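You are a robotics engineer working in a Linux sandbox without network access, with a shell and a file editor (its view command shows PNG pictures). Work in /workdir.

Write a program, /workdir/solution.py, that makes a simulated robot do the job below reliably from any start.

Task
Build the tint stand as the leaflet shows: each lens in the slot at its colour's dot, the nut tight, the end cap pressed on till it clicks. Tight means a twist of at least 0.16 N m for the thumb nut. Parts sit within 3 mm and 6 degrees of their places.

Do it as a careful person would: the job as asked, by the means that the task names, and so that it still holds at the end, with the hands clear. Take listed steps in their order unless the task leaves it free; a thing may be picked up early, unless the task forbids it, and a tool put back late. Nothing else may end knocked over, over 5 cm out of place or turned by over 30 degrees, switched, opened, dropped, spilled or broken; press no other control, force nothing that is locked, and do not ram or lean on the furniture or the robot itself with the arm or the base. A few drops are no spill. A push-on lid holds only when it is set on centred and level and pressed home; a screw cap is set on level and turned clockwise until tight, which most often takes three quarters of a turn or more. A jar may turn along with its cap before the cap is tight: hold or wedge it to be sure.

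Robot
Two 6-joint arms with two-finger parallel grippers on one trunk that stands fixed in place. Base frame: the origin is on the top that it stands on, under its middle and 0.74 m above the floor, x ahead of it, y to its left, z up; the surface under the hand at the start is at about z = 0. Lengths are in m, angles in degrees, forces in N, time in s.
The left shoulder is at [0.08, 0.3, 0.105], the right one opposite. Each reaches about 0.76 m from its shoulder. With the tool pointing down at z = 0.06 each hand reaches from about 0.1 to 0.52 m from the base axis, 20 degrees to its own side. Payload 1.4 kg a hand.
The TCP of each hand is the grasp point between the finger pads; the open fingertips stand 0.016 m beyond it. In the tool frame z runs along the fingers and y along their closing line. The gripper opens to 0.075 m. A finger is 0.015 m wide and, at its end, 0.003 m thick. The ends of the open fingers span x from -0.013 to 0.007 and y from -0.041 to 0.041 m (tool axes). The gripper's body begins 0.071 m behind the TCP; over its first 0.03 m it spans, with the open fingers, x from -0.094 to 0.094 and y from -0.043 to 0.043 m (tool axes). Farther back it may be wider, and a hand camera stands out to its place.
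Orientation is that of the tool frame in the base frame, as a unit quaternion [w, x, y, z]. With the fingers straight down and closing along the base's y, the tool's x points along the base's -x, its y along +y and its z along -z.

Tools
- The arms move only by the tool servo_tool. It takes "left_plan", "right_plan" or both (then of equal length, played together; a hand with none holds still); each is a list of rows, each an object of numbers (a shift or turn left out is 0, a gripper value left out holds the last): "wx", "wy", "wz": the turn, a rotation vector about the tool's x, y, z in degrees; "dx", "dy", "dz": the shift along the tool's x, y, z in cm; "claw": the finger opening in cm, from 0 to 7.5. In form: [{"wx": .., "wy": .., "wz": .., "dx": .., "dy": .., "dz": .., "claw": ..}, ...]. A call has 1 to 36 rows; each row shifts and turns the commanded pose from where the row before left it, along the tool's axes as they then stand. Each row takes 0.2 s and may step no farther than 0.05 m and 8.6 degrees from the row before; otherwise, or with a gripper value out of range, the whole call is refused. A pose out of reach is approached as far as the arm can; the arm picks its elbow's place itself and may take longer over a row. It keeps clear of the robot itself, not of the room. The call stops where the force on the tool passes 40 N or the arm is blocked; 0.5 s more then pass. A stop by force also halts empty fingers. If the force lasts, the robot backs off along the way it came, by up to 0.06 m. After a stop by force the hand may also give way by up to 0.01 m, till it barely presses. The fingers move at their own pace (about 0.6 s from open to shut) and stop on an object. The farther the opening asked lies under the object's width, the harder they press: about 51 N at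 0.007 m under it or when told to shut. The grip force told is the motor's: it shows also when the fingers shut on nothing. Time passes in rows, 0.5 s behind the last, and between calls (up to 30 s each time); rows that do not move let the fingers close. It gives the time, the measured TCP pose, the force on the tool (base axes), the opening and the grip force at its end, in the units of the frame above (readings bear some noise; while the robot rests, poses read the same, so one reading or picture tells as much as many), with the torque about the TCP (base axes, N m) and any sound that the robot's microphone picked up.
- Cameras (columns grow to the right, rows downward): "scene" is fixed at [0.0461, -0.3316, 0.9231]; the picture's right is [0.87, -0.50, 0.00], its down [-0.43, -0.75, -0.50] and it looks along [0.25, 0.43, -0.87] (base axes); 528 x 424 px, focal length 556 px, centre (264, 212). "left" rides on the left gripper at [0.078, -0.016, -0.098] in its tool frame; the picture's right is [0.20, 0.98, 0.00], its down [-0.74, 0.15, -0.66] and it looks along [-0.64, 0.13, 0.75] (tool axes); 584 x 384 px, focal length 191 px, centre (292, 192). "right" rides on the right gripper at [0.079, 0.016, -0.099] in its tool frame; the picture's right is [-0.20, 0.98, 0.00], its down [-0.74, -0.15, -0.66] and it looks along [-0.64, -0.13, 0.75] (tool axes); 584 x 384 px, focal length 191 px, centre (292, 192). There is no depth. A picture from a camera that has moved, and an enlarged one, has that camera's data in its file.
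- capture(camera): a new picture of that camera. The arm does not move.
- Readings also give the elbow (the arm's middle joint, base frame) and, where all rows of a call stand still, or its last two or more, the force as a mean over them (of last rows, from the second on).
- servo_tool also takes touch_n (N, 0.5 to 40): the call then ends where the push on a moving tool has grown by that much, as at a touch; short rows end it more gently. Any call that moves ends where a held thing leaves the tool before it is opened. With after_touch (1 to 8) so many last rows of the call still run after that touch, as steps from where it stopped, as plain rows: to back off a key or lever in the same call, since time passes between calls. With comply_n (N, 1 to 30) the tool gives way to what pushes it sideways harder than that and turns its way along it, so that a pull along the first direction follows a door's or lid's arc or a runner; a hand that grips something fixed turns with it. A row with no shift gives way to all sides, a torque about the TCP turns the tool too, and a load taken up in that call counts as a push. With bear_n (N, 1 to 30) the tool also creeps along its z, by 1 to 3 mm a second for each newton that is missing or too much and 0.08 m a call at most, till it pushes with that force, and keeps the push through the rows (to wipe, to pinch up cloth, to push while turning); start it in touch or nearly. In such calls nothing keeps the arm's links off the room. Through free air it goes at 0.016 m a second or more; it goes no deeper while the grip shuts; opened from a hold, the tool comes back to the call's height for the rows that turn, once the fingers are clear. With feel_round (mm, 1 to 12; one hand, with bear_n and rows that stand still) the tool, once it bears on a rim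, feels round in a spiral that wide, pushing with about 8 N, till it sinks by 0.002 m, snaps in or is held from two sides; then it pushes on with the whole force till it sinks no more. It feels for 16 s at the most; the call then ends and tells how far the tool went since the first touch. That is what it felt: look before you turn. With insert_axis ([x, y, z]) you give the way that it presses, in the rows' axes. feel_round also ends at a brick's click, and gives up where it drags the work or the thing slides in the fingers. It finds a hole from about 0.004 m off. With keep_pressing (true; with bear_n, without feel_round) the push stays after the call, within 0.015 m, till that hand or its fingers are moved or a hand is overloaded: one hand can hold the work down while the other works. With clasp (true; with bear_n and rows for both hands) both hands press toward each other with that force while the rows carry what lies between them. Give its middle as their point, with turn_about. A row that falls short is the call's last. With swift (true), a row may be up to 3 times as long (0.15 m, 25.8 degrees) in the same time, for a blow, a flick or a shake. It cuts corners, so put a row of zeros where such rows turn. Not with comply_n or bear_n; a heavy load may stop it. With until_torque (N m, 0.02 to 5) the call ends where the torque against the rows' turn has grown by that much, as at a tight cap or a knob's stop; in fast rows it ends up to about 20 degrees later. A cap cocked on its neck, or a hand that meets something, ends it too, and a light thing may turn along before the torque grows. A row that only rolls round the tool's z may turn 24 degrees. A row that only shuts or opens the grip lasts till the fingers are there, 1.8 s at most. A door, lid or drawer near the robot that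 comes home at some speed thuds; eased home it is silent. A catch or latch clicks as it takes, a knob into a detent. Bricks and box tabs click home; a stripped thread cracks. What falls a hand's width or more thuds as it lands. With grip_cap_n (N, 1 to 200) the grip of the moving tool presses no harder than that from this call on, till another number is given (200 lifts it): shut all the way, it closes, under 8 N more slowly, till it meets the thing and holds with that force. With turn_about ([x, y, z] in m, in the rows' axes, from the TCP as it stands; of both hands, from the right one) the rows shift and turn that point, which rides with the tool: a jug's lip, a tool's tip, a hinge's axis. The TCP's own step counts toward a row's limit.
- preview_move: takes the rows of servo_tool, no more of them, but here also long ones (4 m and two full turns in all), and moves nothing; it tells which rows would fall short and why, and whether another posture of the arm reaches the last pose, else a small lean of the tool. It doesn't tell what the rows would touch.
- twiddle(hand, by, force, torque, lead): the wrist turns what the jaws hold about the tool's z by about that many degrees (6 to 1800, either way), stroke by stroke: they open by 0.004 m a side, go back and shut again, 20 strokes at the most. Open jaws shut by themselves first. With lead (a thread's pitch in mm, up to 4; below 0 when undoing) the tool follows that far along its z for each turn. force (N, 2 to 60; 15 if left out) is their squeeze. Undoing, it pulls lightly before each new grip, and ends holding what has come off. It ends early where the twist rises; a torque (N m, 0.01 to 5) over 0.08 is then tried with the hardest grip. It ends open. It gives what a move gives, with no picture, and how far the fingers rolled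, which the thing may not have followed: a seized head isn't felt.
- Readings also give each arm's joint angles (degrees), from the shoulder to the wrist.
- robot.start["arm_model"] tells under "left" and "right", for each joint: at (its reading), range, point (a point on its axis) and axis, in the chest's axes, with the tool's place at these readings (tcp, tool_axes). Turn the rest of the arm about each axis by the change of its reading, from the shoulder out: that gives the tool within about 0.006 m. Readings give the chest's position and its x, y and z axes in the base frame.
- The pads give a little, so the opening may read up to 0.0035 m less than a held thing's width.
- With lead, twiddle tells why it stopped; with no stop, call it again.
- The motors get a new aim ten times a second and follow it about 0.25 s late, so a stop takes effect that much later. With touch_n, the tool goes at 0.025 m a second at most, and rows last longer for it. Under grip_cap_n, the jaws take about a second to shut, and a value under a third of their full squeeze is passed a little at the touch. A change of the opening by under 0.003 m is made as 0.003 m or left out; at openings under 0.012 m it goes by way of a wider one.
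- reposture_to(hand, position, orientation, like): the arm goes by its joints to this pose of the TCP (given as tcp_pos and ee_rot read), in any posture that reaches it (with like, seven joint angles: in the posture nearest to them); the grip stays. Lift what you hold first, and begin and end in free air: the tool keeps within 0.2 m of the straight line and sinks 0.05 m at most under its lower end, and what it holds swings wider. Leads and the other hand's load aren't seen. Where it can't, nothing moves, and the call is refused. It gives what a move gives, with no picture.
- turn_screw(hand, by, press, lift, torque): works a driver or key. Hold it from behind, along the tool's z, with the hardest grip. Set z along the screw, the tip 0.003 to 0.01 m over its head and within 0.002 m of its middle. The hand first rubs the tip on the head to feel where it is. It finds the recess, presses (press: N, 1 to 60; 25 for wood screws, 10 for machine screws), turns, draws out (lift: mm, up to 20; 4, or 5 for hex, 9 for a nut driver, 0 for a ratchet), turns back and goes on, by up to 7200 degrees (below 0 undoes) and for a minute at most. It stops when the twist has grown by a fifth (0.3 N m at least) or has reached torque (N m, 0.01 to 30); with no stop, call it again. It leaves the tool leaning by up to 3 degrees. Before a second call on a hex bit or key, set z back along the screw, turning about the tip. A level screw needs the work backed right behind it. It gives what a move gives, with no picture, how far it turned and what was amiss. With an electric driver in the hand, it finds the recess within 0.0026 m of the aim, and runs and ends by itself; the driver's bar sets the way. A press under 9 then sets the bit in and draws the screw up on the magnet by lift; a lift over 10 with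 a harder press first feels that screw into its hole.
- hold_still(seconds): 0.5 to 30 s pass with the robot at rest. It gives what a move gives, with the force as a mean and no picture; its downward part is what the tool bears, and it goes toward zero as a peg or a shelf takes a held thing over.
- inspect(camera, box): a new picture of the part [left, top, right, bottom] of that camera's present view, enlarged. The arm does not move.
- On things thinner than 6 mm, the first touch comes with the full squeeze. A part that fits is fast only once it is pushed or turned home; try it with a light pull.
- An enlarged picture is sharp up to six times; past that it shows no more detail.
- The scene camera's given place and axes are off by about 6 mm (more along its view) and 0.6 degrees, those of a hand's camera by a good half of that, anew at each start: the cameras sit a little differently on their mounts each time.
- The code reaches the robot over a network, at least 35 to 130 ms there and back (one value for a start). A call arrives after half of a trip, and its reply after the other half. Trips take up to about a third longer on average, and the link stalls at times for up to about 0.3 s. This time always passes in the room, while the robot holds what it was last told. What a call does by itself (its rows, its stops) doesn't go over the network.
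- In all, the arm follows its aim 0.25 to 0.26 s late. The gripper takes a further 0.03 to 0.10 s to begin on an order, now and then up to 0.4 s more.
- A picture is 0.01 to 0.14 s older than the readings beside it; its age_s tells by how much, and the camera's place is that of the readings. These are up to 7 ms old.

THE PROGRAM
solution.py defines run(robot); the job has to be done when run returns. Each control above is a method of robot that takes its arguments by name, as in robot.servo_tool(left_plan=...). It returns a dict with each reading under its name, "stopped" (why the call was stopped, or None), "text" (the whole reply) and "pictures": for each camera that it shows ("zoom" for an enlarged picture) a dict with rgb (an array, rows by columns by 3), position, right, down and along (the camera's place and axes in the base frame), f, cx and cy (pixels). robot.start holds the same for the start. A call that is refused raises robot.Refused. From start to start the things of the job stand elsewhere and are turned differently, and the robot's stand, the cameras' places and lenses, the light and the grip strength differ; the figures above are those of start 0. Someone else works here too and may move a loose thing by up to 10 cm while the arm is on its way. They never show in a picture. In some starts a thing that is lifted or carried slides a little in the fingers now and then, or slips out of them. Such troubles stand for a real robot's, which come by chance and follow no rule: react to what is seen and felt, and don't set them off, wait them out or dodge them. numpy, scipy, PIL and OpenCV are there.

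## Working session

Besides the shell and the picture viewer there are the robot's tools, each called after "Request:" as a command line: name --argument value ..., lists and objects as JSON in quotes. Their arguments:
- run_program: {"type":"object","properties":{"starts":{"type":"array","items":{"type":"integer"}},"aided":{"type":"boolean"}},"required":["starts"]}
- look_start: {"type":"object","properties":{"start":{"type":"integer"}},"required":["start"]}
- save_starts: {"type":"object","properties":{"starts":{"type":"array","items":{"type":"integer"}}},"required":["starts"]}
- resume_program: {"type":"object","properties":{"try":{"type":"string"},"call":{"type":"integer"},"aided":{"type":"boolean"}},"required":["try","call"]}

Start 0 reads:
time: 0.0
left_tcp_pos: [0.3997, 0.2965, 0.1205]
left_ee_rot: [0.004, -0.005, 1.0, -0.004]
left_wrist_force: [0.3, -0.8, -0.7]
left_ft_torque: [0.0, 0.01, 0.02]
left_grip_width: 0.0751
left_finger_force: 0.0
left_joint angles: [0.2, 24.6, 0.0, 75.5, 79.4, 89.5, 0.8]
left_elbow: [0.19, 0.2988, 0.3451]
right_tcp_pos: [0.3998, -0.2967, 0.1307]
right_ee_rot: [0.004, 0.003, 1.0, 0.003]
right_wrist_force: [0.5, 0.1, 0.6]
right_ft_torque: [-0.01, -0.01, 0.02]
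right_grip_width: 0.0751
right_finger_force: 0.1
right_joint angles: [0.3, 24.8, 0.0, 72.8, 81.8, 89.6, 0.6]
right_elbow: [0.1909, -0.299, 0.3449]
chest position: [-0.0002, -0.0001, 0.1051]
chest axes: [[1.0, 0.0, 0.0], [0.0, 1.0, 0.0], [0.0, 0.0, 1.0]]
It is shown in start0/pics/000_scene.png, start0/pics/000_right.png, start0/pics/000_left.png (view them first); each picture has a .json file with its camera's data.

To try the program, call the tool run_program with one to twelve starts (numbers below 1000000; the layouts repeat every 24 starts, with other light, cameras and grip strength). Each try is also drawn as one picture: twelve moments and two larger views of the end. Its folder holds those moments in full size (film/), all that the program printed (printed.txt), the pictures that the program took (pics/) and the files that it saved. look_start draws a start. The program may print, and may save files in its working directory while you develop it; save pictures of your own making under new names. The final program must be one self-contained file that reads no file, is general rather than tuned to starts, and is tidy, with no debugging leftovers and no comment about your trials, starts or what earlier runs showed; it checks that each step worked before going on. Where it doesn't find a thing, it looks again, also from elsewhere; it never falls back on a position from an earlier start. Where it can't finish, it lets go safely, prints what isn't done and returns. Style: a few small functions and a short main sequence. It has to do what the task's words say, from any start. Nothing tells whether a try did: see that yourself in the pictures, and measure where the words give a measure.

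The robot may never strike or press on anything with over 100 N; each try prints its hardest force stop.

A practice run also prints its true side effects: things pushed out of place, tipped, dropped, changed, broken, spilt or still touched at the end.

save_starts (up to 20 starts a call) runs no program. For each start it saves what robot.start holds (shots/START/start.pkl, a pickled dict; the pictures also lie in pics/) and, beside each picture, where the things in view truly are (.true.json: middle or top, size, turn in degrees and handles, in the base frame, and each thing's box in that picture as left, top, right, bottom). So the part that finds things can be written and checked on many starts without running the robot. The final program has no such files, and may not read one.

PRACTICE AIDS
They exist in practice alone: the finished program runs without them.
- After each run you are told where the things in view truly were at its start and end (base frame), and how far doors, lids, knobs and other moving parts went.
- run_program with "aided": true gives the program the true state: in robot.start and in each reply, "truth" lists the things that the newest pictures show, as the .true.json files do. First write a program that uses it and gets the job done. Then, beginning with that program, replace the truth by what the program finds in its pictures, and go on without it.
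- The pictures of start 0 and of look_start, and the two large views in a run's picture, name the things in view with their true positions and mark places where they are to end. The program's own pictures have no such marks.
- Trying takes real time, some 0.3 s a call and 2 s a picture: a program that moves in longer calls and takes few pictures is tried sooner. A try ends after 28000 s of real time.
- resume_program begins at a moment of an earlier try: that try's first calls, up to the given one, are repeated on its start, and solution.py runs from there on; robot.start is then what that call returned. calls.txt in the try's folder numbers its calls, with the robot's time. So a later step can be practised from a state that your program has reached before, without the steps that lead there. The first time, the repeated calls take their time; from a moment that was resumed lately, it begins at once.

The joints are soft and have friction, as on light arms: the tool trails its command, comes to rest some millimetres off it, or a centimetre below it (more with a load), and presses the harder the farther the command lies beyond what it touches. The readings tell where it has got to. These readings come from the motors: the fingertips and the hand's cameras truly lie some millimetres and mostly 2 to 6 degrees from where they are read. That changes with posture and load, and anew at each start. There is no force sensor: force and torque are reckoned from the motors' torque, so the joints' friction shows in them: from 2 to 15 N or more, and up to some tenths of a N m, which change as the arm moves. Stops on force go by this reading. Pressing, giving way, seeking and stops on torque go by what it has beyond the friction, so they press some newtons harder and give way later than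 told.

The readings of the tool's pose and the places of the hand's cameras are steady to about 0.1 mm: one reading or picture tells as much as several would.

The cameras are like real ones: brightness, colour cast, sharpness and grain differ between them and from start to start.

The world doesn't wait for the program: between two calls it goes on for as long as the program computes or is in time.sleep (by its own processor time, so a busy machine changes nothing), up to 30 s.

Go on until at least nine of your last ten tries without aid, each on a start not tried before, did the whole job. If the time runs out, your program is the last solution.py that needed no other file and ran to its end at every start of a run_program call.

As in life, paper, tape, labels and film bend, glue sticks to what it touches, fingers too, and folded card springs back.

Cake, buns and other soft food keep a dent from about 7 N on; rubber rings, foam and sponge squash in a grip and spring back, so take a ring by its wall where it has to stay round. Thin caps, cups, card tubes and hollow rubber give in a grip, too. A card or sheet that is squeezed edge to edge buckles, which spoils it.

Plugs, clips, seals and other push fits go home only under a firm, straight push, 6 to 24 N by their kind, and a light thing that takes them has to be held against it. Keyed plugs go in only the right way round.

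```bash
cd /workdir; ls -laR . | head -50; cat start0/pics/*.json; nproc; free -g; python3 -V
```

```text
.:
total 16
drwxr-xr-x  4 agent agent 4096 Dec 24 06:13 .
drwxr-xr-x 22 root  root  4096 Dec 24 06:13 ..
drwxr-xr-x  2 agent agent 4096 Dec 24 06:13 pics
drwxr-xr-x  3 agent agent 4096 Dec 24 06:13 start0

./pics:
total 8
drwxr-xr-x 2 agent agent 4096 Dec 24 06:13 .
drwxr-xr-x 4 agent agent 4096 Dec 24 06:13 ..

./start0:
total 12
drwxr-xr-x 3 agent agent 4096 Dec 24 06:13 .
drwxr-xr-x 4 agent agent 4096 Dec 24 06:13 ..
drwxr-xr-x 2 agent agent 4096 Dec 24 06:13 pics

./start0/pics:
total 1096
drwxr-xr-x 2 agent agent   4096 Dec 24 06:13 .
drwxr-xr-x 3 agent agent   4096 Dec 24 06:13 ..
-rw-r--r-- 1 agent agent    198 Jan  1  1970 000_left.json
-rw-r--r-- 1 agent agent 359579 Jan  1  1970 000_left.png
-rw-r--r-- 1 agent agent    198 Jan  1  1970 000_right.json
-rw-r--r-- 1 agent agent 348465 Jan  1  1970 000_right.png
-rw-r--r-- 1 agent agent    198 Jan  1  1970 000_scene.json
-rw-r--r-- 1 agent agent 388036 Jan  1  1970 000_scene.png
{"position": [0.3212, 0.2803, 0.2185], "right": [-0.2125, 0.9771, -0.011], "down": [0.7317, 0.1666, 0.6608], "along": [0.6476, 0.1325, -0.7504], "f": 190.8, "cx": 292.0, "cy": 192.0, "age_s": 0.019}{"position": [0.3191, -0.2811, 0.2298], "right": [0.209, 0.9778, 0.0091], "down": [0.7317, -0.1625, 0.662], "along": [0.6487, -0.1316, -0.7495], "f": 190.8, "cx": 292.0, "cy": 192.0, "age_s": 0.021}{"position": [0.0461, -0.3316, 0.9231], "right": [0.8688, -0.4952, 0.0], "down": [-0.4286, -0.7521, -0.5007], "along": [0.2479, 0.435, -0.8656], "f": 555.5, "cx": 264.0, "cy": 212.0, "age_s": 0.069}2
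               total        used        free      shared  buff/cache   available
Mem:               3           0           3           0           0           3
Swap:              0           0           0
Python 3.13.15
```

View /workdir/start0/pics/000_scene.png

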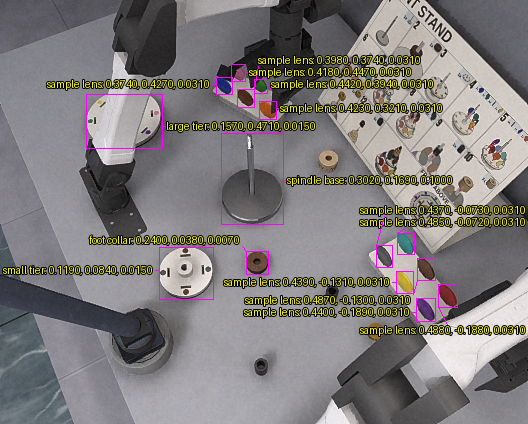

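View /workdir/start0/pics/000_right.png

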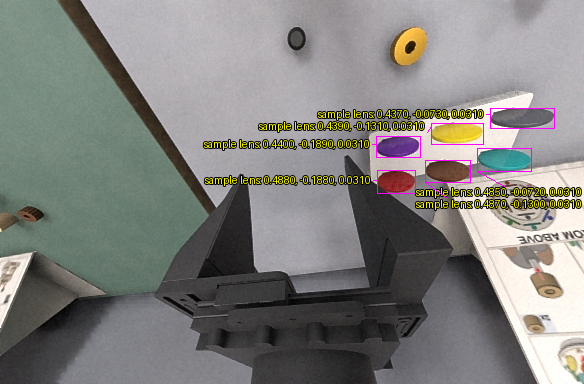

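View /workdir/start0/pics/000_left.png

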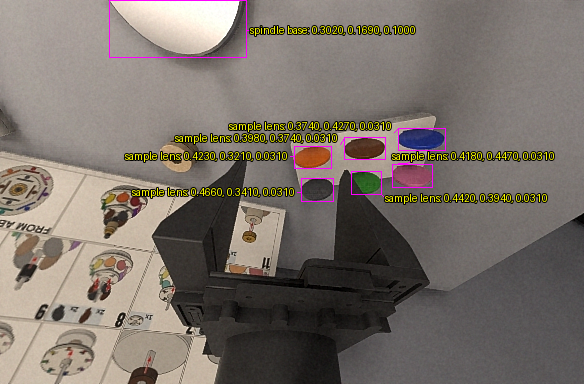

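Request:
save_starts --starts '[0,1,2,3,4,5,6,7,8,9,10,11]'

```text
shots/0: start.pkl, pics/000_scene.true.json, pics/000_right.true.json, pics/000_left.true.json
shots/1: start.pkl, pics/000_scene.true.json, pics/000_right.true.json, pics/000_left.true.json
shots/2: start.pkl, pics/000_scene.true.json, pics/000_right.true.json, pics/000_left.true.json
shots/3: start.pkl, pics/000_scene.true.json, pics/000_right.true.json, pics/000_left.true.json
shots/4: start.pkl, pics/000_scene.true.json, pics/000_right.true.json, pics/000_left.true.json
shots/5: start.pkl, pics/000_scene.true.json, pics/000_right.true.json, pics/000_left.true.json
shots/6: start.pkl, pics/000_scene.true.json, pics/000_right.true.json, pics/000_left.true.json
shots/7: start.pkl, pics/000_scene.true.json, pics/000_right.true.json, pics/000_left.true.json
shots/8: start.pkl, pics/000_scene.true.json, pics/000_right.true.json, pics/000_left.true.json
shots/9: start.pkl, pics/000_scene.true.json, pics/000_right.true.json, pics/000_left.true.json
shots/10: start.pkl, pics/000_scene.true.json, pics/000_right.true.json, pics/000_left.true.json
shots/11: start.pkl, pics/000_scene.true.json, pics/000_right.true.json, pics/000_left.true.json
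```

Request:
look_start --start 1

```text
time: 0.0
left_tcp_pos: [0.3993, 0.2964, 0.13]
left_ee_rot: [0.004, -0.003, 1.0, -0.004]
left_wrist_force: [-0.7, 0.0, -0.5]
left_ft_torque: [0.01, -0.01, -0.01]
left_grip_width: 0.0749
left_finger_force: 0.1
left_joint angles: [0.3, 24.8, 0.0, 73.1, 81.7, 89.5, 0.7]
left_elbow: [0.191, 0.2991, 0.3451]
right_tcp_pos: [0.3992, -0.2964, 0.1307]
right_ee_rot: [0.003, 0.003, 1.0, 0.004]
right_wrist_force: [-0.1, -0.3, -0.3]
right_ft_torque: [0.05, 0.0, 0.0]
right_grip_width: 0.0749
right_finger_force: 0.0
right_joint angles: [0.3, 24.9, 0.0, 72.8, 82.0, 89.5, 0.7]
right_elbow: [0.1912, -0.299, 0.3451]
chest position: [-0.0002, -0.0001, 0.105]
chest axes: [[1.0, 0.0, 0.0], [0.0, 1.0, 0.0], [0.0, 0.0, 1.0]]
pictures: runs/002_start1/pics/000_scene.png, runs/002_start1/pics/000_right.png, runs/002_start1/pics/000_left.png
```

```bash
cd /workdir; cat shots/0/pics/000_scene.true.json; echo; python3 -c "
import pickle
s=pickle.load(open('shots/0/start.pkl','rb'))
for k,v in s.items():
    if k=='pictures':
        for c,p in v.items(): print(c,{a:(b.shape if hasattr(b,'shape') and a=='rgb' else b) for a,b in p.items()})
    else: print(k,repr(v))
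"; pip list 2>/dev/null
```

```text
{"time_s": 0.0, "things": [{"name": "spindle base", "centre": [0.302, 0.169, 0.1], "size": [0.12, 0.12, 0.199], "yaw": 143.0, "tilt": 0, "foot_top_z": [0.0, 0.199], "box": [221, 133, 283, 224]}, {"name": "foot collar", "centre": [0.24, 0.038, 0.007], "size": [0.04, 0.04, 0.014], "yaw": -78.0, "tilt": 0, "foot_top_z": [0.0, 0.014], "box": [246, 251, 268, 274]}, {"name": "sample lens", "centre": [0.488, -0.188, 0.031], "size": [0.042, 0.004, 0.05], "yaw": -88.0, "tilt": 0, "foot_top_z": [0.006, 0.057], "box": [438, 284, 457, 307]}, {"name": "sample lens", "centre": [0.423, 0.321, 0.031], "size": [0.042, 0.004, 0.05], "yaw": -65.0, "tilt": 0, "foot_top_z": [0.006, 0.057], "box": [259, 101, 276, 119]}, {"name": "sample lens", "centre": [0.439, -0.131, 0.031], "size": [0.042, 0.004, 0.05], "yaw": -88.0, "tilt": 0, "foot_top_z": [0.006, 0.057], "box": [396, 271, 413, 293]}, {"name": "sample lens", "centre": [0.442, 0.394, 0.031], "size": [0.042, 0.004, 0.05], "yaw": -65.0, "tilt": 0, "foot_top_z": [0.006, 0.057], "box": [254, 79, 267, 93]}, {"name": "sample lens", "centre": [0.485, -0.072, 0.031], "size": [0.042, 0.004, 0.05], "yaw": -88.0, "tilt": 0, "foot_top_z": [0.006, 0.057], "box": [397, 233, 414, 254]}, {"name": "sample lens", "centre": [0.374, 0.427, 0.031], "size": [0.042, 0.004, 0.05], "yaw": -65.0, "tilt": 0, "foot_top_z": [0.006, 0.057], "box": [216, 77, 232, 94]}, {"name": "sample lens", "centre": [0.44, -0.189, 0.031], "size": [0.042, 0.004, 0.05], "yaw": -88.0, "tilt": 0, "foot_top_z": [0.006, 0.057], "box": [416, 298, 435, 321]}, {"name": "sample lens", "centre": [0.418, 0.447, 0.031], "size": [0.042, 0.004, 0.05], "yaw": -65.0, "tilt": 0, "foot_top_z": [0.006, 0.057], "box": [231, 64, 245, 81]}, {"name": "large tier", "centre":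 [0.157, 0.471, 0.015], "size": [0.156, 0.156, 0.03], "yaw": 115.0, "tilt": 0, "foot_top_z": [0.0, 0.03], "box": [86, 94, 162, 148]}, {"name": "sample lens", "centre": [0.437, -0.073, 0.031], "size": [0.042, 0.004, 0.05], "yaw": -88.0, "tilt": 0, "foot_top_z": [0.006, 0.057], "box": [376, 245, 392, 267]}, {"name": "sample lens", "centre": [0.398, 0.374, 0.031], "size": [0.042, 0.004, 0.05], "yaw": -65.0, "tilt": 0, "foot_top_z": [0.006, 0.057], "box": [237, 89, 254, 107]}, {"name": "sample lens", "centre": [0.466, 0.341, 0.031], "size": [0.042, 0.004, 0.05], "yaw": -65.0, "tilt": 0, "foot_top_z": [0.006, 0.057]}, {"name": "sample lens", "centre": [0.487, -0.13, 0.031], "size": [0.042, 0.004, 0.05], "yaw": -88.0, "tilt": 0, "foot_top_z": [0.006, 0.057], "box": [417, 258, 435, 280]}, {"name": "small tier", "centre": [0.119, 0.084, 0.015], "size": [0.096, 0.096, 0.03], "yaw": 65.0, "tilt": 0, "foot_top_z": [0.0, 0.03], "box": [159, 247, 213, 299]}]}
stopped None
text 'time: 0.0\nleft_tcp_pos: [0.3997, 0.2965, 0.1205]\nleft_ee_rot: [0.004, -0.005, 1.0, -0.004]\nleft_wrist_force: [0.3, -0.8, -0.7]\nleft_ft_torque: [0.0, 0.01, 0.02]\nleft_grip_width: 0.0751\nleft_finger_force: 0.0\nleft_joint angles: [0.2, 24.6, 0.0, 75.5, 79.4, 89.5, 0.8]\nleft_elbow: [0.19, 0.2988, 0.3451]\nright_tcp_pos: [0.3998, -0.2967, 0.1307]\nright_ee_rot: [0.004, 0.003, 1.0, 0.003]\nright_wrist_force: [0.5, 0.1, 0.6]\nright_ft_torque: [-0.01, -0.01, 0.02]\nright_grip_width: 0.0751\nright_finger_force: 0.1\nright_joint angles: [0.3, 24.8, 0.0, 72.8, 81.8, 89.6, 0.6]\nright_elbow: [0.1909, -0.299, 0.3449]\nchest position: [-0.0002, -0.0001, 0.1051]\nchest axes: [[1.0, 0.0, 0.0], [0.0, 1.0, 0.0], [0.0, 0.0, 1.0]]'
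time 0.0
left_tcp_pos [0.3997, 0.2965, 0.1205]
left_ee_rot [0.004, -0.005, 1.0, -0.004]
left_wrist_force [0.3, -0.8, -0.7]
left_ft_torque [0.0, 0.01, 0.02]
left_grip_width 0.0751
left_finger_force 0.0
left_joint angles [0.2, 24.6, 0.0, 75.5, 79.4, 89.5, 0.8]
left_elbow [0.19, 0.2988, 0.3451]
right_tcp_pos [0.3998, -0.2967, 0.1307]
right_ee_rot [0.004, 0.003, 1.0, 0.003]
right_wrist_force [0.5, 0.1, 0.6]
right_ft_torque [-0.01, -0.01, 0.02]
right_grip_width 0.0751
right_finger_force 0.1
right_joint angles [0.3, 24.8, 0.0, 72.8, 81.8, 89.6, 0.6]
right_elbow [0.1909, -0.299, 0.3449]
chest position [-0.0002, -0.0001, 0.1051]
chest axes [[1.0, 0.0, 0.0], [0.0, 1.0, 0.0], [0.0, 0.0, 1.0]]
scene {'position': array([ 0.0461, -0.3316,  0.9231]), 'right': array([ 0.8688, -0.4952,  0.    ]), 'down': array([-0.4286, -0.7521, -0.5007]), 'along': array([ 0.2479,  0.435 , -0.8656]), 'f': 555.5, 'cx': 264.0, 'cy': 212.0, 'age_s': 0.069, 'rgb': (424, 528, 3)}
right {'position': array([ 0.3191, -0.2811,  0.2298]), 'right': array([0.209 , 0.9778, 0.0091]), 'down': array([ 0.7317, -0.1625,  0.662 ]), 'along': array([ 0.6487, -0.1316, -0.7495]), 'f': 190.8, 'cx': 292.0, 'cy': 192.0, 'age_s': 0.021, 'rgb': (384, 584, 3)}
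left {'position': array([0.3212, 0.2803, 0.2185]), 'right': array([-0.2125,  0.9771, -0.011 ]), 'down': array([0.7317, 0.1666, 0.6608]), 'along': array([ 0.6476,  0.1325, -0.7504]), 'f': 190.8, 'cx': 292.0, 'cy': 192.0, 'age_s': 0.019, 'rgb': (384, 584, 3)}
arm_model {'left': {'at': [0.25, 24.62, 0.0, 75.46, 79.43, 89.46, 0.8], 'range': [[-148.0, 173.0], [-88.0, 118.0], [0.0, 0.0], [2.0, 175.0], [-88.0, 88.0], [2.0, 178.0], [-118.0, 118.0]], 'point': [[0.06, 0.3, -0.0409], [0.08, 0.2999, 0.0], [0.08, 0.2999, 0.0], [0.19, 0.2994, 0.24], [0.4417, 0.2983, 0.2562], [0.4818, 0.2982, 0.1825], [0.4426, 0.298, 0.1469]], 'axis': [[0.0, 0.0, -1.0], [0.0043, 1.0, 0.0], [0.0, 0.0, 0.0], [0.0043, 1.0, 0.0], [0.0043, 1.0, 0.0], [1.0, -0.0043, 0.0085], [-0.0085, 0.0095, 0.9999]], 'slides': [False, False, False, False, False, False, False], 'tcp': [0.3998, 0.2964, 0.0156], 'tool_axes': [[-0.9999, -0.0096, -0.0084], [-0.0095, 0.9999, -0.0095], [0.0085, -0.0095, -0.9999]]}, 'right': {'at': [0.27, 24.82, 0.0, 72.85, 81.81, 89.59, 0.64], 'range': [[-148.0, 173.0], [-88.0, 118.0], [0.0, 0.0], [2.0, 175.0], [-88.0, 88.0], [2.0, 178.0], [-118.0, 118.0]], 'point': [[0.06, -0.3, -0.0409], [0.08, -0.2999, 0.0], [0.08, -0.2999, 0.0], [0.1908, -0.2994, 0.2396], [0.4416, -0.2982, 0.2664], [0.4818, -0.298, 0.1928], [0.4426, -0.298, 0.1571]], 'axis': [[0.0, 0.0, 1.0], [-0.0047, 1.0, 0.0], [0.0, 0.0, 0.0], [-0.0047, 1.0, 0.0], [-0.0047, 1.0, 0.0], [-0.9999, -0.0047, -0.0091], [0.0091, 0.0072, -0.9999]], 'slides': [False, False, False, False, False, False, False], 'tcp': [0.3998, -0.2967, 0.0257], 'tool_axes': [[-0.9999, 0.0065, -0.009], [0.0064, 1.0, 0.0072], [0.0091, 0.0072, -0.9999]]}}
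```

```bash
cd /workdir; python3 -c "
from PIL import Image
ims=[Image.open(f'shots/{i}/pics/000_scene.png') for i in range(6)]
W=Image.new('RGB',(528*3,424*2))
for i,m in enumerate(ims): W.paste(m,(528*(i%3),424*(i//3)))
W.save('pics/m1.png')
"
```

```text
(no output)
```

View /workdir/pics/m1.png

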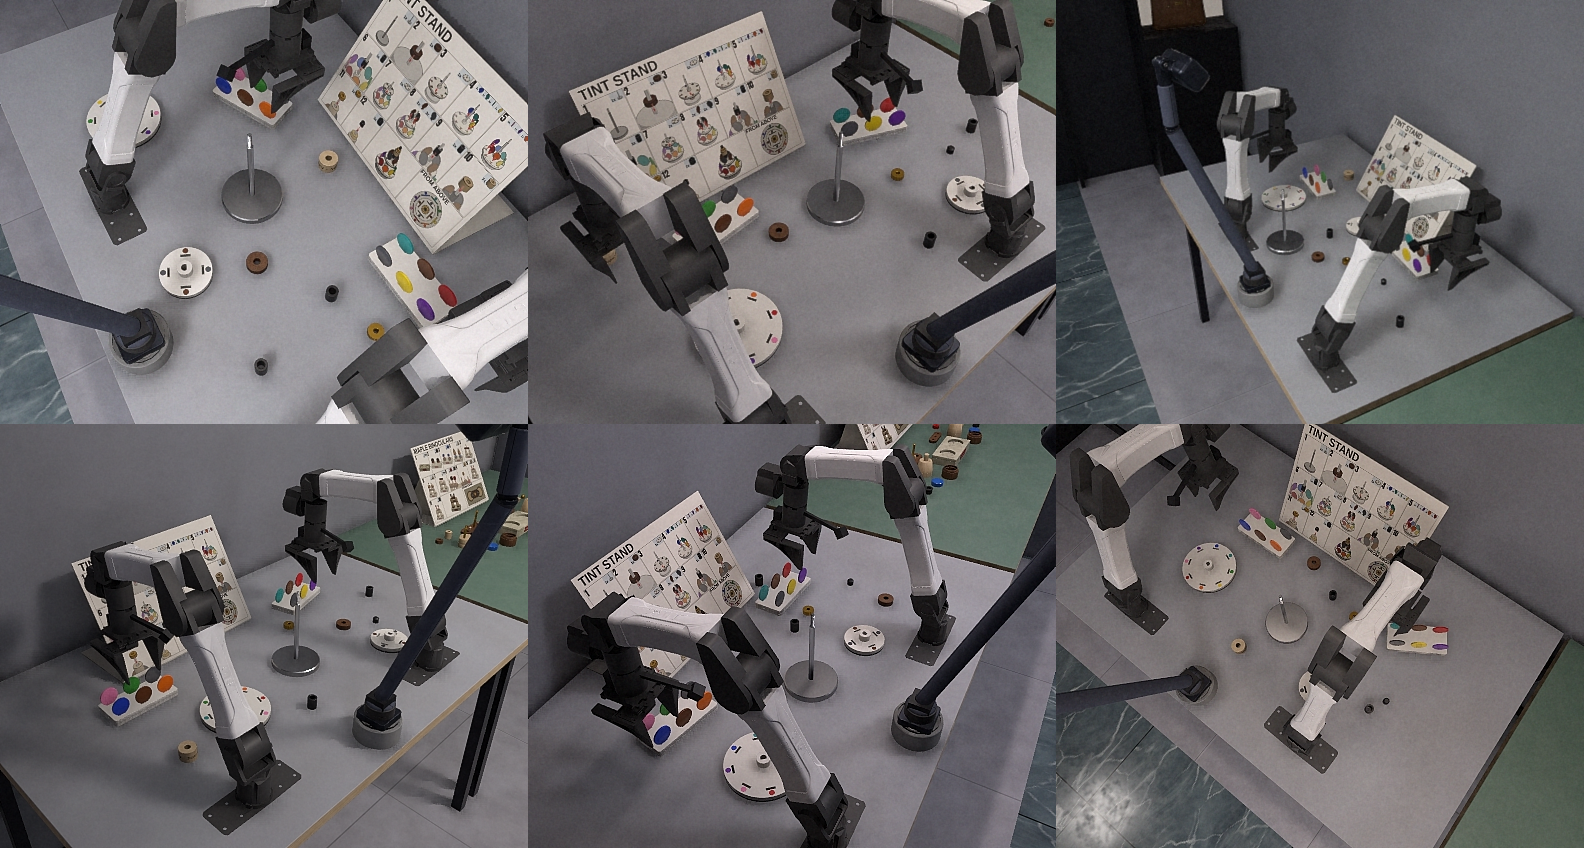

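```bash
cd /workdir; cat > solution.py <<'E'
import numpy as np
from PIL import Image
def run(robot):
    print([m for m in dir(robot) if not m.startswith('_')])
    print(robot.start.keys())
    for t in robot.start.get('truth',[]): print(t)
    for i,b in enumerate([[35,5,285,215],[40,70,128,150],[100,55,188,135],[160,30,248,110],[190,15,278,95],[100,120,188,200],[160,90,248,170],[200,80,288,160]]):
        r=robot.inspect(camera='scene',box=b)
        p=r['pictures']['zoom']
        print({k:(v.shape if k=='rgb' else v) for k,v in p.items()})
        print(r.keys())
E
```

```text
(no output)
```

Request:
run_program --starts '[1]' --aided true

```text
start 1: the program ran to its end; ended at 0 s after 8 calls; force stops 0; side effects: none; picture: runs/003_start1/film.png
truly, at the start (base frame, m): spindle base middle [0.35, -0.125, 0.1], turned 56.0 degrees; foot collar middle [0.366, 0.015, 0.007], turned -4.0 degrees; sample lens middle [0.468, -0.404, 0.031], turned -113.0 degrees; sample lens middle [0.44, 0.039, 0.031], turned -86.0 degrees; sample lens middle [0.446, -0.332, 0.031], turned -113.0 degrees; sample lens middle [0.484, 0.1, 0.031], turned -86.0 degrees; sample lens middle [0.512, -0.297, 0.031], turned -113.0 degrees; sample lens middle [0.432, 0.154, 0.031], turned -86.0 degrees; sample lens middle [0.423, -0.386, 0.031], turned -113.0 degrees; sample lens middle [0.48, 0.158, 0.031], turned -86.0 degrees; large tier middle [0.249, 0.206, 0.015], turned -17.0 degrees; sample lens middle [0.468, -0.279, 0.031], turned -113.0 degrees; sample lens middle [0.436, 0.096, 0.031], turned -86.0 degrees; sample lens middle [0.488, 0.042, 0.031], turned -86.0 degrees; sample lens middle [0.49, -0.351, 0.031], turned -113.0 degrees; small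 tier middle [0.18, -0.348, 0.015], turned 78.0 degrees
truly, at the end (base frame, m): spindle base middle [0.35, -0.125, 0.1], turned 56.0 degrees; foot collar middle [0.366, 0.015, 0.007], turned -4.0 degrees; sample lens middle [0.468, -0.404, 0.031], turned -113.0 degrees; sample lens middle [0.44, 0.039, 0.031], turned -86.0 degrees; sample lens middle [0.446, -0.332, 0.031], turned -113.0 degrees; sample lens middle [0.484, 0.1, 0.031], turned -86.0 degrees; sample lens middle [0.512, -0.297, 0.031], turned -113.0 degrees; sample lens middle [0.432, 0.154, 0.031], turned -86.0 degrees; sample lens middle [0.423, -0.386, 0.031], turned -113.0 degrees; sample lens middle [0.48, 0.158, 0.031], turned -86.0 degrees; large tier middle [0.249, 0.206, 0.015], turned -17.0 degrees; sample lens middle [0.468, -0.279, 0.031], turned -113.0 degrees; sample lens middle [0.436, 0.096, 0.031], turned -86.0 degrees; sample lens middle [0.488, 0.042, 0.031], turned -86.0 degrees; sample lens middle [0.49, -0.351, 0.031], turned -113.0 degrees; small tier middle [0.18, -0.348, 0.015], turned 78.0 degrees
 0.4523,  0.9168]), 'right': array([-0.6561, -0.7547,  0.    ]), 'down': array([-0.5816,  0.5057, -0.6372]), 'along': array([ 0.4808, -0.418 , -0.7707]), 'f': 3087.1, 'cx': 1218.0, 'cy': 752.6, 'age_s': 0.097, 'rgb': (424, 528, 3)}
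dict_keys(['stopped', 'text', '5.30 times; it has an f, cx and cy of its own', 'truth', 'pictures'])
{'position': array([-0.1877,  0.4523,  0.9168]), 'right': array([-0.6561, -0.7547,  0.    ]), 'down': array([-0.5816,  0.5057, -0.6372]), 'along': array([ 0.4808, -0.418 , -0.7707]), 'f': 3087.1, 'cx': 900.0, 'cy': 832.1, 'age_s': 0.081, 'rgb': (424, 528, 3)}
dict_keys(['stopped', 'text', '5.30 times; it has an f, cx and cy of its own', 'truth', 'pictures'])
{'position': array([-0.1877,  0.4523,  0.9168]), 'right': array([-0.6561, -0.7547,  0.    ]), 'down': array([-0.5816,  0.5057, -0.6372]), 'along': array([ 0.4808, -0.418 , -0.7707]), 'f': 3087.1, 'cx': 582.0, 'cy': 964.6, 'age_s': 0.064, 'rgb': (424, 528, 3)}
dict_keys(['stopped', 'text', '5.30 times; it has an f, cx and cy of its own', 'truth', 'pictures'])
{'position': array([-0.1877,  0.4523,  0.9168]), 'right': array([-0.6561, -0.7547,  0.    ]), 'down': array([-0.5816,  0.5057, -0.6372]), 'along': array([ 0.4808, -0.418 , -0.7707]), 'f': 3087.1, 'cx': 423.0, 'cy': 1044.1, 'age_s': 0.114, 'rgb': (424, 528, 3)}
dict_keys(['stopped', 'text', '5.30 times; it has an f, cx and cy of its own', 'truth', 'pictures'])
{'position': array([-0.1877,  0.4523,  0.9168]), 'right': array([-0.6561, -0.7547,  0.    ]), 'down': array([-0.5816,  0.5057, -0.6372]), 'along': array([ 0.4808, -0.418 , -0.7707]), 'f': 3087.1, 'cx': 900.0, 'cy': 487.6, 'age_s': 0.088, 'rgb': (424, 528, 3)}
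dict_keys(['stopped', 'text', '5.30 times; it has an f, cx and cy of its own', 'truth', 'pictures'])
{'position': array([-0.1877,  0.4523,  0.9168]), 'right': array([-0.6561, -0.7547,  0.    ]), 'down': array([-0.5816,  0.5057, -0.6372]), 'along': array([ 0.4808, -0.418 , -0.7707]), 'f': 3087.1, 'cx': 582.0, 'cy': 646.6, 'age_s': 0.071, 'rgb': (424, 528, 3)}
dict_keys(['stopped', 'text', '5.30 times; it has an f, cx and cy of its own', 'truth', 'pictures'])
{'position': array([-0.1877,  0.4523,  0.9168]), 'right': array([-0.6561, -0.7547,  0.    ]), 'down': array([-0.5816,  0.5057, -0.6372]), 'along': array([ 0.4808, -0.418 , -0.7707]), 'f': 3087.1, 'cx': 370.0, 'cy': 699.6, 'age_s': 0.065, 'rgb': (424, 528, 3)}
dict_keys(['stopped', 'text', '5.30 times; it has an f, cx and cy of its own', 'truth', 'pictures'])
```

```bash
cd /workdir; ls runs/003_start1 runs/003_start1/*/; head -c 3000 runs/003_start1/printed.txt; python3 -c "
from PIL import Image
import glob
fs=sorted(glob.glob('runs/003_start1/pics/*zoom*.png'))
print(fs)
ims=[Image.open(f) for f in fs]
W=Image.new('RGB',(528*3,424*3))
for i,m in enumerate(ims): W.paste(m,(528*(i%3),424*(i//3)))
W.save('pics/m1.png')
"
```

```text
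runs/003_start1:
calls.txt
film
film.png
pics
printed.txt
solution.py

runs/003_start1/film/:
00_0s.png
01_0s.png
02_0s.png
03_0s.png
04_0s.png
05_0s.png
06_0s.png
07_0s.png
08_0s.png
09_0s.png
10_0s.png
11_0s.png

runs/003_start1/pics/:
000_left.json
000_left.png
000_right.json
000_right.png
000_scene.json
000_scene.png
001_zoom.json
001_zoom.png
002_zoom.json
002_zoom.png
003_zoom.json
003_zoom.png
004_zoom.json
004_zoom.png
005_zoom.json
005_zoom.png
006_zoom.json
006_zoom.png
007_zoom.json
007_zoom.png
008_zoom.json
008_zoom.png
['Refused', 'start']
dict_keys(['stopped', 'text', 'time', 'left_tcp_pos', 'left_ee_rot', 'left_wrist_force', 'left_ft_torque', 'left_grip_width', 'left_finger_force', 'left_joint angles', 'left_elbow', 'right_tcp_pos', 'right_ee_rot', 'right_wrist_force', 'right_ft_torque', 'right_grip_width', 'right_finger_force', 'right_joint angles', 'right_elbow', 'chest position', 'chest axes', 'truth', 'pictures', 'arm_model'])
{'name': 'spindle base', 'centre': [0.35, -0.125, 0.1], 'size': [0.12, 0.12, 0.199], 'yaw': 56.0, 'tilt': 0, 'foot_top_z': [0.0, 0.199]}
{'name': 'foot collar', 'centre': [0.366, 0.015, 0.007], 'size': [0.04, 0.04, 0.014], 'yaw': -4.0, 'tilt': 0, 'foot_top_z': [0.0, 0.014]}
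{'name': 'sample lens', 'centre': [0.468, -0.404, 0.031], 'size': [0.042, 0.004, 0.05], 'yaw': -113.0, 'tilt': 0, 'foot_top_z': [0.006, 0.057]}
{'name': 'sample lens', 'centre': [0.44, 0.039, 0.031], 'size': [0.042, 0.004, 0.05], 'yaw': -86.0, 'tilt': 0, 'foot_top_z': [0.006, 0.057]}
{'name': 'sample lens', 'centre': [0.446, -0.332, 0.031], 'size': [0.042, 0.004, 0.05], 'yaw': -113.0, 'tilt': 0, 'foot_top_z': [0.006, 0.057]}
{'name': 'sample lens', 'centre': [0.484, 0.1, 0.031], 'size': [0.042, 0.004, 0.05], 'yaw': -86.0, 'tilt': 0, 'foot_top_z': [0.006, 0.057]}
{'name': 'sample lens', 'centre': [0.512, -0.297, 0.031], 'size': [0.042, 0.004, 0.05], 'yaw': -113.0, 'tilt': 0, 'foot_top_z': [0.006, 0.057]}
{'name': 'sample lens', 'centre': [0.432, 0.154, 0.031], 'size': [0.042, 0.004, 0.05], 'yaw': -86.0, 'tilt': 0, 'foot_top_z': [0.006, 0.057]}
{'name': 'sample lens', 'centre': [0.423, -0.386, 0.031], 'size': [0.042, 0.004, 0.05], 'yaw': -113.0, 'tilt': 0, 'foot_top_z': [0.006, 0.057]}
{'name': 'sample lens', 'centre': [0.48, 0.158, 0.031], 'size': [0.042, 0.004, 0.05], 'yaw': -86.0, 'tilt': 0, 'foot_top_z': [0.006, 0.057]}
{'name': 'large tier', 'centre': [0.249, 0.206, 0.015], 'size': [0.156, 0.156, 0.03], 'yaw': -17.0, 'tilt': 0, 'foot_top_z': [0.0, 0.03]}
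{'name': 'sample lens', 'centre': [0.468, -0.279, 0.031], 'size': [0.042, 0.004, 0.05], 'yaw': -113.0, 'tilt': 0, 'foot_top_z': [0.006, 0.057]}
{'name': 'sample lens', 'centre': [0.436, 0.096, 0.031], 'size': [0.042, 0.004, 0.05], 'yaw': -86.0, 'tilt': 0, 'foot_top_z': [0.006, 0.057]}
{'name': 'sample lens', 'centre': [0.488, 0.042, 0.031], 'size': [0.042, 0.004, 0.05], 'yaw': -86.0, 'tilt': 0, 'foot_top_z': [0.006, 0.057]}
{'name': 'sample lens', 'centre': [0.49, -0.351, 0.031], 'size': [0.042, 0.004, 0.05], 'yaw': -113.0, 'tilt': 0, 'foot_top_z': [0.006, 0.057]}
{'name': 'small tier', 'centre': [0.18, -0.348, 0.015], 'size': [0.096, 0.096, 0.03], 'yaw': 78.0, 'tilt': 0, 'foot_top_z': [0.0, 0.03]}
{'position': array([-0.1877,  0.4523,  0.9168]), 'right': array([-0.6561, -0.7547,  0.    ]), 'down': array([-0.5816,  0.5057, -0.6372]), 'along': array([ 0.4808, -0.418 , -0.7707]), 'f': 1176.0, 'cx': 474.0, 'cy': 417.9, 'age_s': 0.114, 'rgb': (424, 528, 3)}
dict_keys(['stopped', 'text', '2.02 times; it has an f, c['runs/003_start1/pics/001_zoom.png', 'runs/003_start1/pics/002_zoom.png', 'runs/003_start1/pics/003_zoom.png', 'runs/003_start1/pics/004_zoom.png', 'runs/003_start1/pics/005_zoom.png', 'runs/003_start1/pics/006_zoom.png', 'runs/003_start1/pics/007_zoom.png', 'runs/003_start1/pics/008_zoom.png']
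```

View /workdir/pics/m1.png

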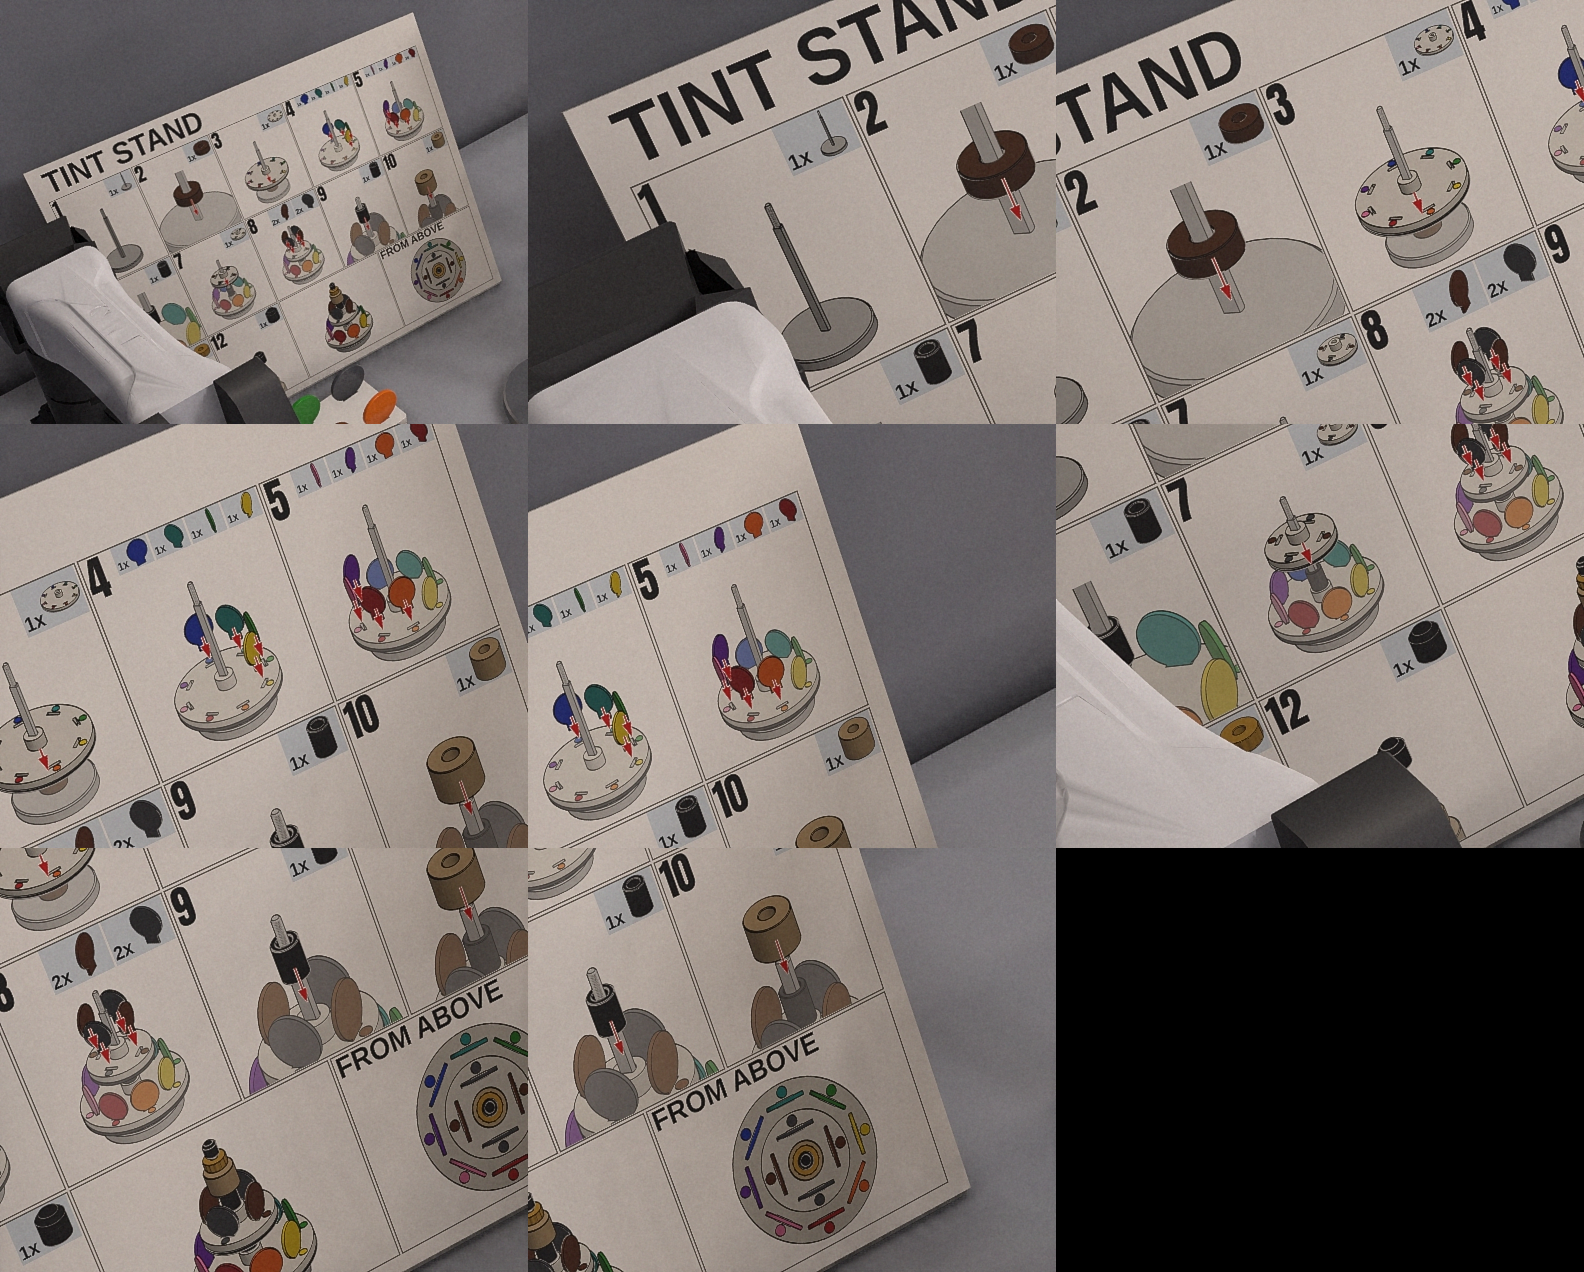

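View /workdir/runs/003_start1/film.png

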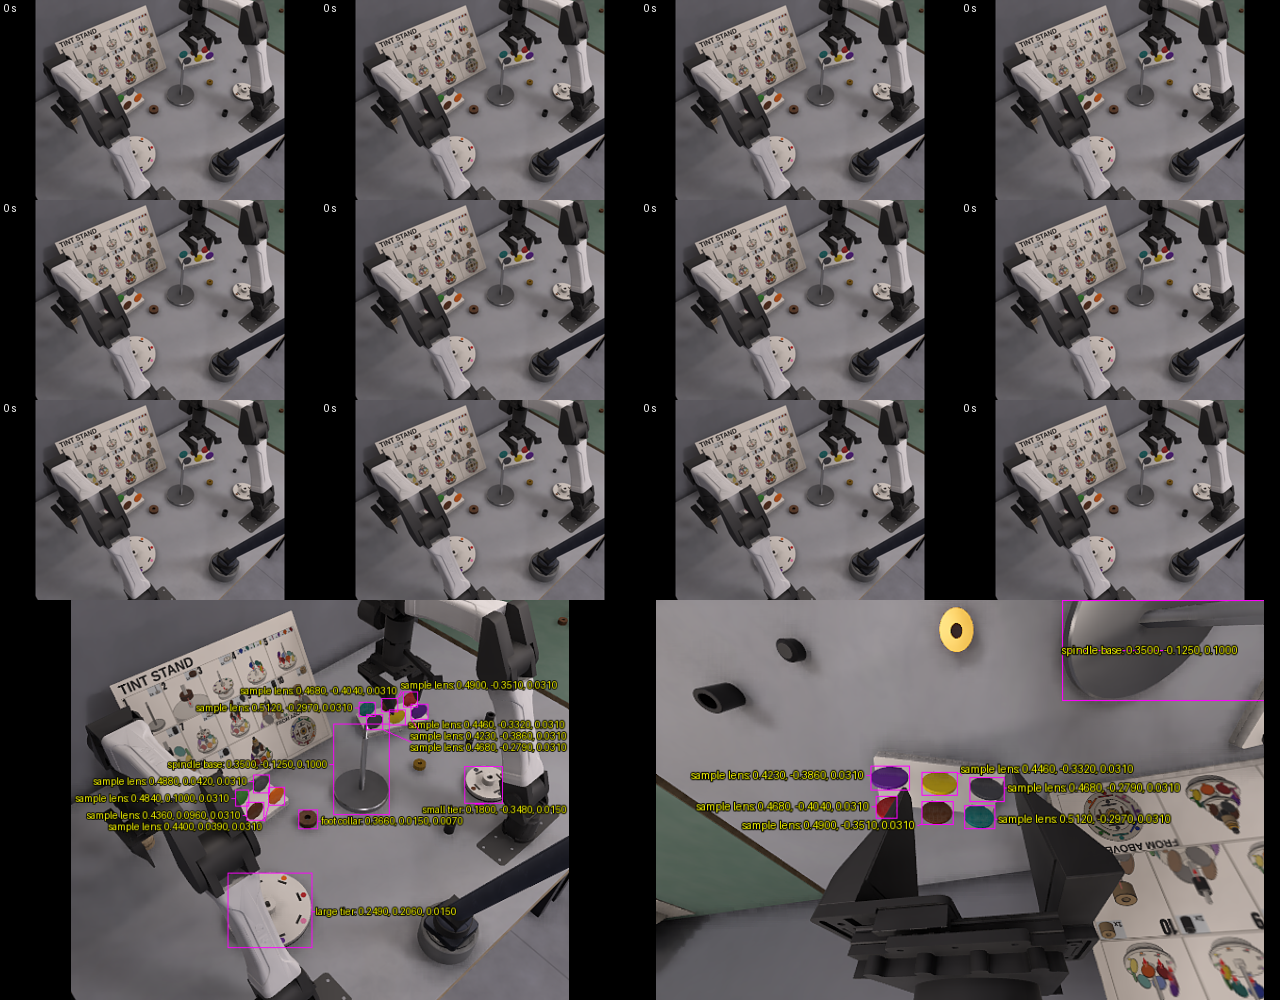

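```bash
cd /workdir; python3 -c "
import json,glob,pickle,numpy as np
for s in range(12):
    names={}
    for f in glob.glob(f'shots/{s}/pics/*.true.json'):
        for t in json.load(open(f))['things']:
            names.setdefault(t['name'],set()).add((t['centre'][0],t['centre'][1],t['yaw']))
    st=pickle.load(open(f'shots/{s}/start.pkl','rb'))
    L=np.array(list(names.pop('sample lens')))
    racks=[(np.round(L[L[:,2]==y][:,:2].mean(0),3).tolist(),y,int((L[:,2]==y).sum())) for y in set(L[:,2])]
    print(s,{k:list(v) for k,v in names.items()},racks)
    p=st['pictures']
    print('    ',p['scene']['position'],p['scene']['f'],p['scene']['rgb'].shape,p['left']['f'],p['left']['rgb'].shape,p['left']['position'],st['left_tcp_pos'],st['right_tcp_pos'], st['arm_model']['left']['point'][0])
"; cat runs/003_start1/calls.txt
```

```text
0 {'spindle base': [(0.302, 0.169, 143.0)], 'foot collar': [(0.24, 0.038, -78.0)], 'large tier': [(0.157, 0.471, 115.0)], 'small tier': [(0.119, 0.084, 65.0)]} [([0.463, -0.13], np.float64(-88.0), 6), ([0.42, 0.384], np.float64(-65.0), 6)]
     [ 0.0461 -0.3316  0.9231] 555.5 (424, 528, 3) 190.8 (384, 584, 3) [0.3212 0.2803 0.2185] [0.3997, 0.2965, 0.1205] [0.3998, -0.2967, 0.1307] [0.06, 0.3, -0.0409]
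1 {'spindle base': [(0.35, -0.125, 56.0)], 'foot collar': [(0.366, 0.015, -4.0)], 'large tier': [(0.249, 0.206, -17.0)], 'small tier': [(0.18, -0.348, 78.0)]} [([0.46, 0.098], np.float64(-86.0), 6), ([0.468, -0.341], np.float64(-113.0), 6)]
     [-0.1877  0.4523  0.9168] 582.5 (424, 528, 3) 190.8 (384, 584, 3) [0.3198 0.2803 0.2296] [0.3993, 0.2964, 0.13] [0.3992, -0.2964, 0.1307] [0.06, 0.3, -0.0409]
2 {'spindle base': [(0.177, 0.187, 80.0)], 'foot collar': [(0.232, 0.07, -55.0)], 'large tier': [(0.283, 0.43, 94.0)], 'small tier': [(0.43, 0.147, -129.0)]} [([0.428, 0.452], np.float64(-94.0), 6), ([0.476, -0.078], np.float64(-92.0), 6)]
     [-0.4137 -1.1779  1.0769] 582.5 (424, 528, 3) 190.8 (384, 584, 3) [0.168  0.4691 0.2301] [0.2455, 0.4861, 0.1298] [0.3992, -0.2963, 0.1309] [0.06, 0.3, -0.0409]
3 {'spindle base': [(0.295, -0.071, -3.0)], 'foot collar': [(0.319, -0.29, -61.0)], 'large tier': [(0.259, 0.164, -15.0)], 'small tier': [(0.184, -0.31, 13.0)]} [([0.511, -0.31], np.float64(-77.0), 6), ([0.439, 0.294], np.float64(-91.0), 6)]
     [-0.4879  0.8231  0.8255] 582.5 (424, 528, 3) 190.8 (384, 584, 3) [0.32   0.2804 0.208 ] [0.3997, 0.2967, 0.1086] [0.3999, -0.2965, 0.1308] [0.06, 0.3, -0.0409]
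4 {'spindle base': [(0.253, -0.028, -26.0)], 'foot collar': [(0.208, -0.376, 92.0)], 'large tier': [(0.234, 0.218, -138.0)], 'small tier': [(0.198, -0.206, -34.0)]} [([0.459, -0.282], np.float64(-93.0), 6), ([0.448, 0.205], np.float64(-101.0), 6)]
     [-0.1326  0.7923  0.951 ] 582.5 (424, 528, 3) 190.8 (384, 584, 3) [0.3203 0.2803 0.2151] [0.3997, 0.2965, 0.1156] [0.3975, -0.2973, 0.1318] [0.06, 0.3, -0.0409]
5 {'spindle base': [(0.285, -0.073, 59.0)], 'foot collar': [(0.477, -0.02, 127.0)], 'large tier': [(0.28, 0.214, -112.0)], 'small tier': [(0.192, -0.251, 53.0)]} [([0.466, -0.389], np.float64(-58.0), 6), ([0.465, 0.152], np.float64(-89.0), 6)]
     [ 0.0619 -0.3521  1.03  ] 384.1 (424, 528, 3) 190.8 (384, 584, 3) [0.3198 0.2797 0.2291] [0.3995, 0.296, 0.1299] [0.3996, -0.2973, 0.1307] [0.06, 0.3, -0.0409]
6 {'spindle base': [(0.203, -0.056, -89.0)], 'large tier': [(0.226, 0.14, 67.0)], 'small tier': [(0.179, -0.222, 14.0)], 'tier spacer': [(0.186, -0.485, -128.0)]} [([0.35, -0.258], np.float64(-72.0), 6), ([0.402, 0.233], np.float64(-89.0), 6)]
     [-0.0342  0.546   0.8227] 509.2 (424, 528, 3) 190.8 (384, 584, 3) [0.3198 0.2801 0.2291] [0.3994, 0.2962, 0.1301] [0.3998, -0.2967, 0.131] [0.06, 0.3, -0.0409]
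7 {'spindle base': [(0.217, -0.013, 15.0)], 'foot collar': [(0.438, -0.128, 34.0)], 'large tier': [(0.264, 0.174, 86.0)], 'small tier': [(0.285, -0.171, -102.0)]} [([0.452, 0.249], np.float64(-101.0), 6), ([0.432, -0.318], np.float64(-105.0), 6)]
     [-0.2686  0.6447  1.1049] 582.5 (424, 528, 3) 190.8 (384, 584, 3) [0.3203 0.2802 0.218 ] [0.3997, 0.2962, 0.1185] [0.3997, -0.2968, 0.1308] [0.06, 0.3, -0.0409]
8 {'spindle base': [(0.317, 0.211, -124.0)], 'foot collar': [(0.444, 0.258, -138.0)], 'large tier': [(0.159, 0.534, 165.0)], 'small tier': [(0.255, -0.008, 79.0)]} [([0.491, -0.018], np.float64(-77.0), 6), ([0.381, 0.523], np.float64(-115.0), 6)]
     [-0.0512 -0.4258  0.8737] 522.1 (424, 528, 3) 190.8 (384, 584, 3) [0.1338 0.4943 0.2346] [0.2117, 0.5114, 0.134] [0.3989, -0.2966, 0.1307] [0.06, 0.3, -0.0409]
9 {'spindle base': [(0.442, -0.181, -167.0)], 'foot collar': [(0.61, -0.396, 126.0)], 'large tier': [(0.252, 0.135, -68.0)], 'small tier': [(0.163, -0.091, -62.0)]} [([0.417, 0.22], np.float64(-90.0), 6), ([0.413, -0.382], np.float64(-89.0), 6)]
     [-0.1514 -0.756   0.5281] 481.1 (424, 528, 3) 190.8 (384, 584, 3) [0.3201 0.2802 0.2296] [0.3997, 0.2969, 0.13] [0.3996, -0.2967, 0.1306] [0.06, 0.3, -0.0409]
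10 {'spindle base': [(0.313, 0.17, -77.0)], 'foot collar': [(0.319, 0.042, -128.0)], 'large tier': [(0.142, 0.069, 176.0)], 'small tier': [(0.264, -0.104, -137.0)]} [([0.427, -0.124], np.float64(-93.0), 6), ([0.391, 0.394], np.float64(-92.0), 6)]
     [-0.477   0.8379  1.5387] 582.5 (424, 528, 3) 190.8 (384, 584, 3) [0.3202 0.2805 0.2294] [0.3998, 0.2963, 0.1301] [0.3993, -0.2969, 0.1305] [0.06, 0.3, -0.0409]
11 {'spindle base': [(0.198, -0.064, 13.0)], 'foot collar': [(0.562, -0.278, 144.0)], 'large tier': [(0.216, 0.155, -27.0)], 'small tier': [(0.23, -0.33, -124.0)]} [([0.459, 0.305], np.float64(-103.0), 6), ([0.423, -0.301], np.float64(-90.0), 6)]
     [-0.0125  0.0515  1.0675] 526.1 (424, 528, 3) 190.8 (384, 584, 3) [0.3201 0.2805 0.2296] [0.3997, 0.2969, 0.1303] [0.3996, -0.2966, 0.1307] [0.06, 0.3, -0.0409]
1 0.1 s inspect
2 0.1 s inspect
3 0.1 s inspect
4 0.2 s inspect
5 0.2 s inspect
6 0.3 s inspect
7 0.3 s inspect
8 0.4 s inspect
```

```bash
cd /workdir; python3 -c "
from PIL import Image
ims=[Image.open(f'shots/{i}/pics/000_scene.png') for i in range(6,12)]
W=Image.new('RGB',(528*3,424*2))
for i,m in enumerate(ims): W.paste(m,(528*(i%3),424*(i//3)))
W.save('pics/m1.png')
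"
```

```text
(no output)
```

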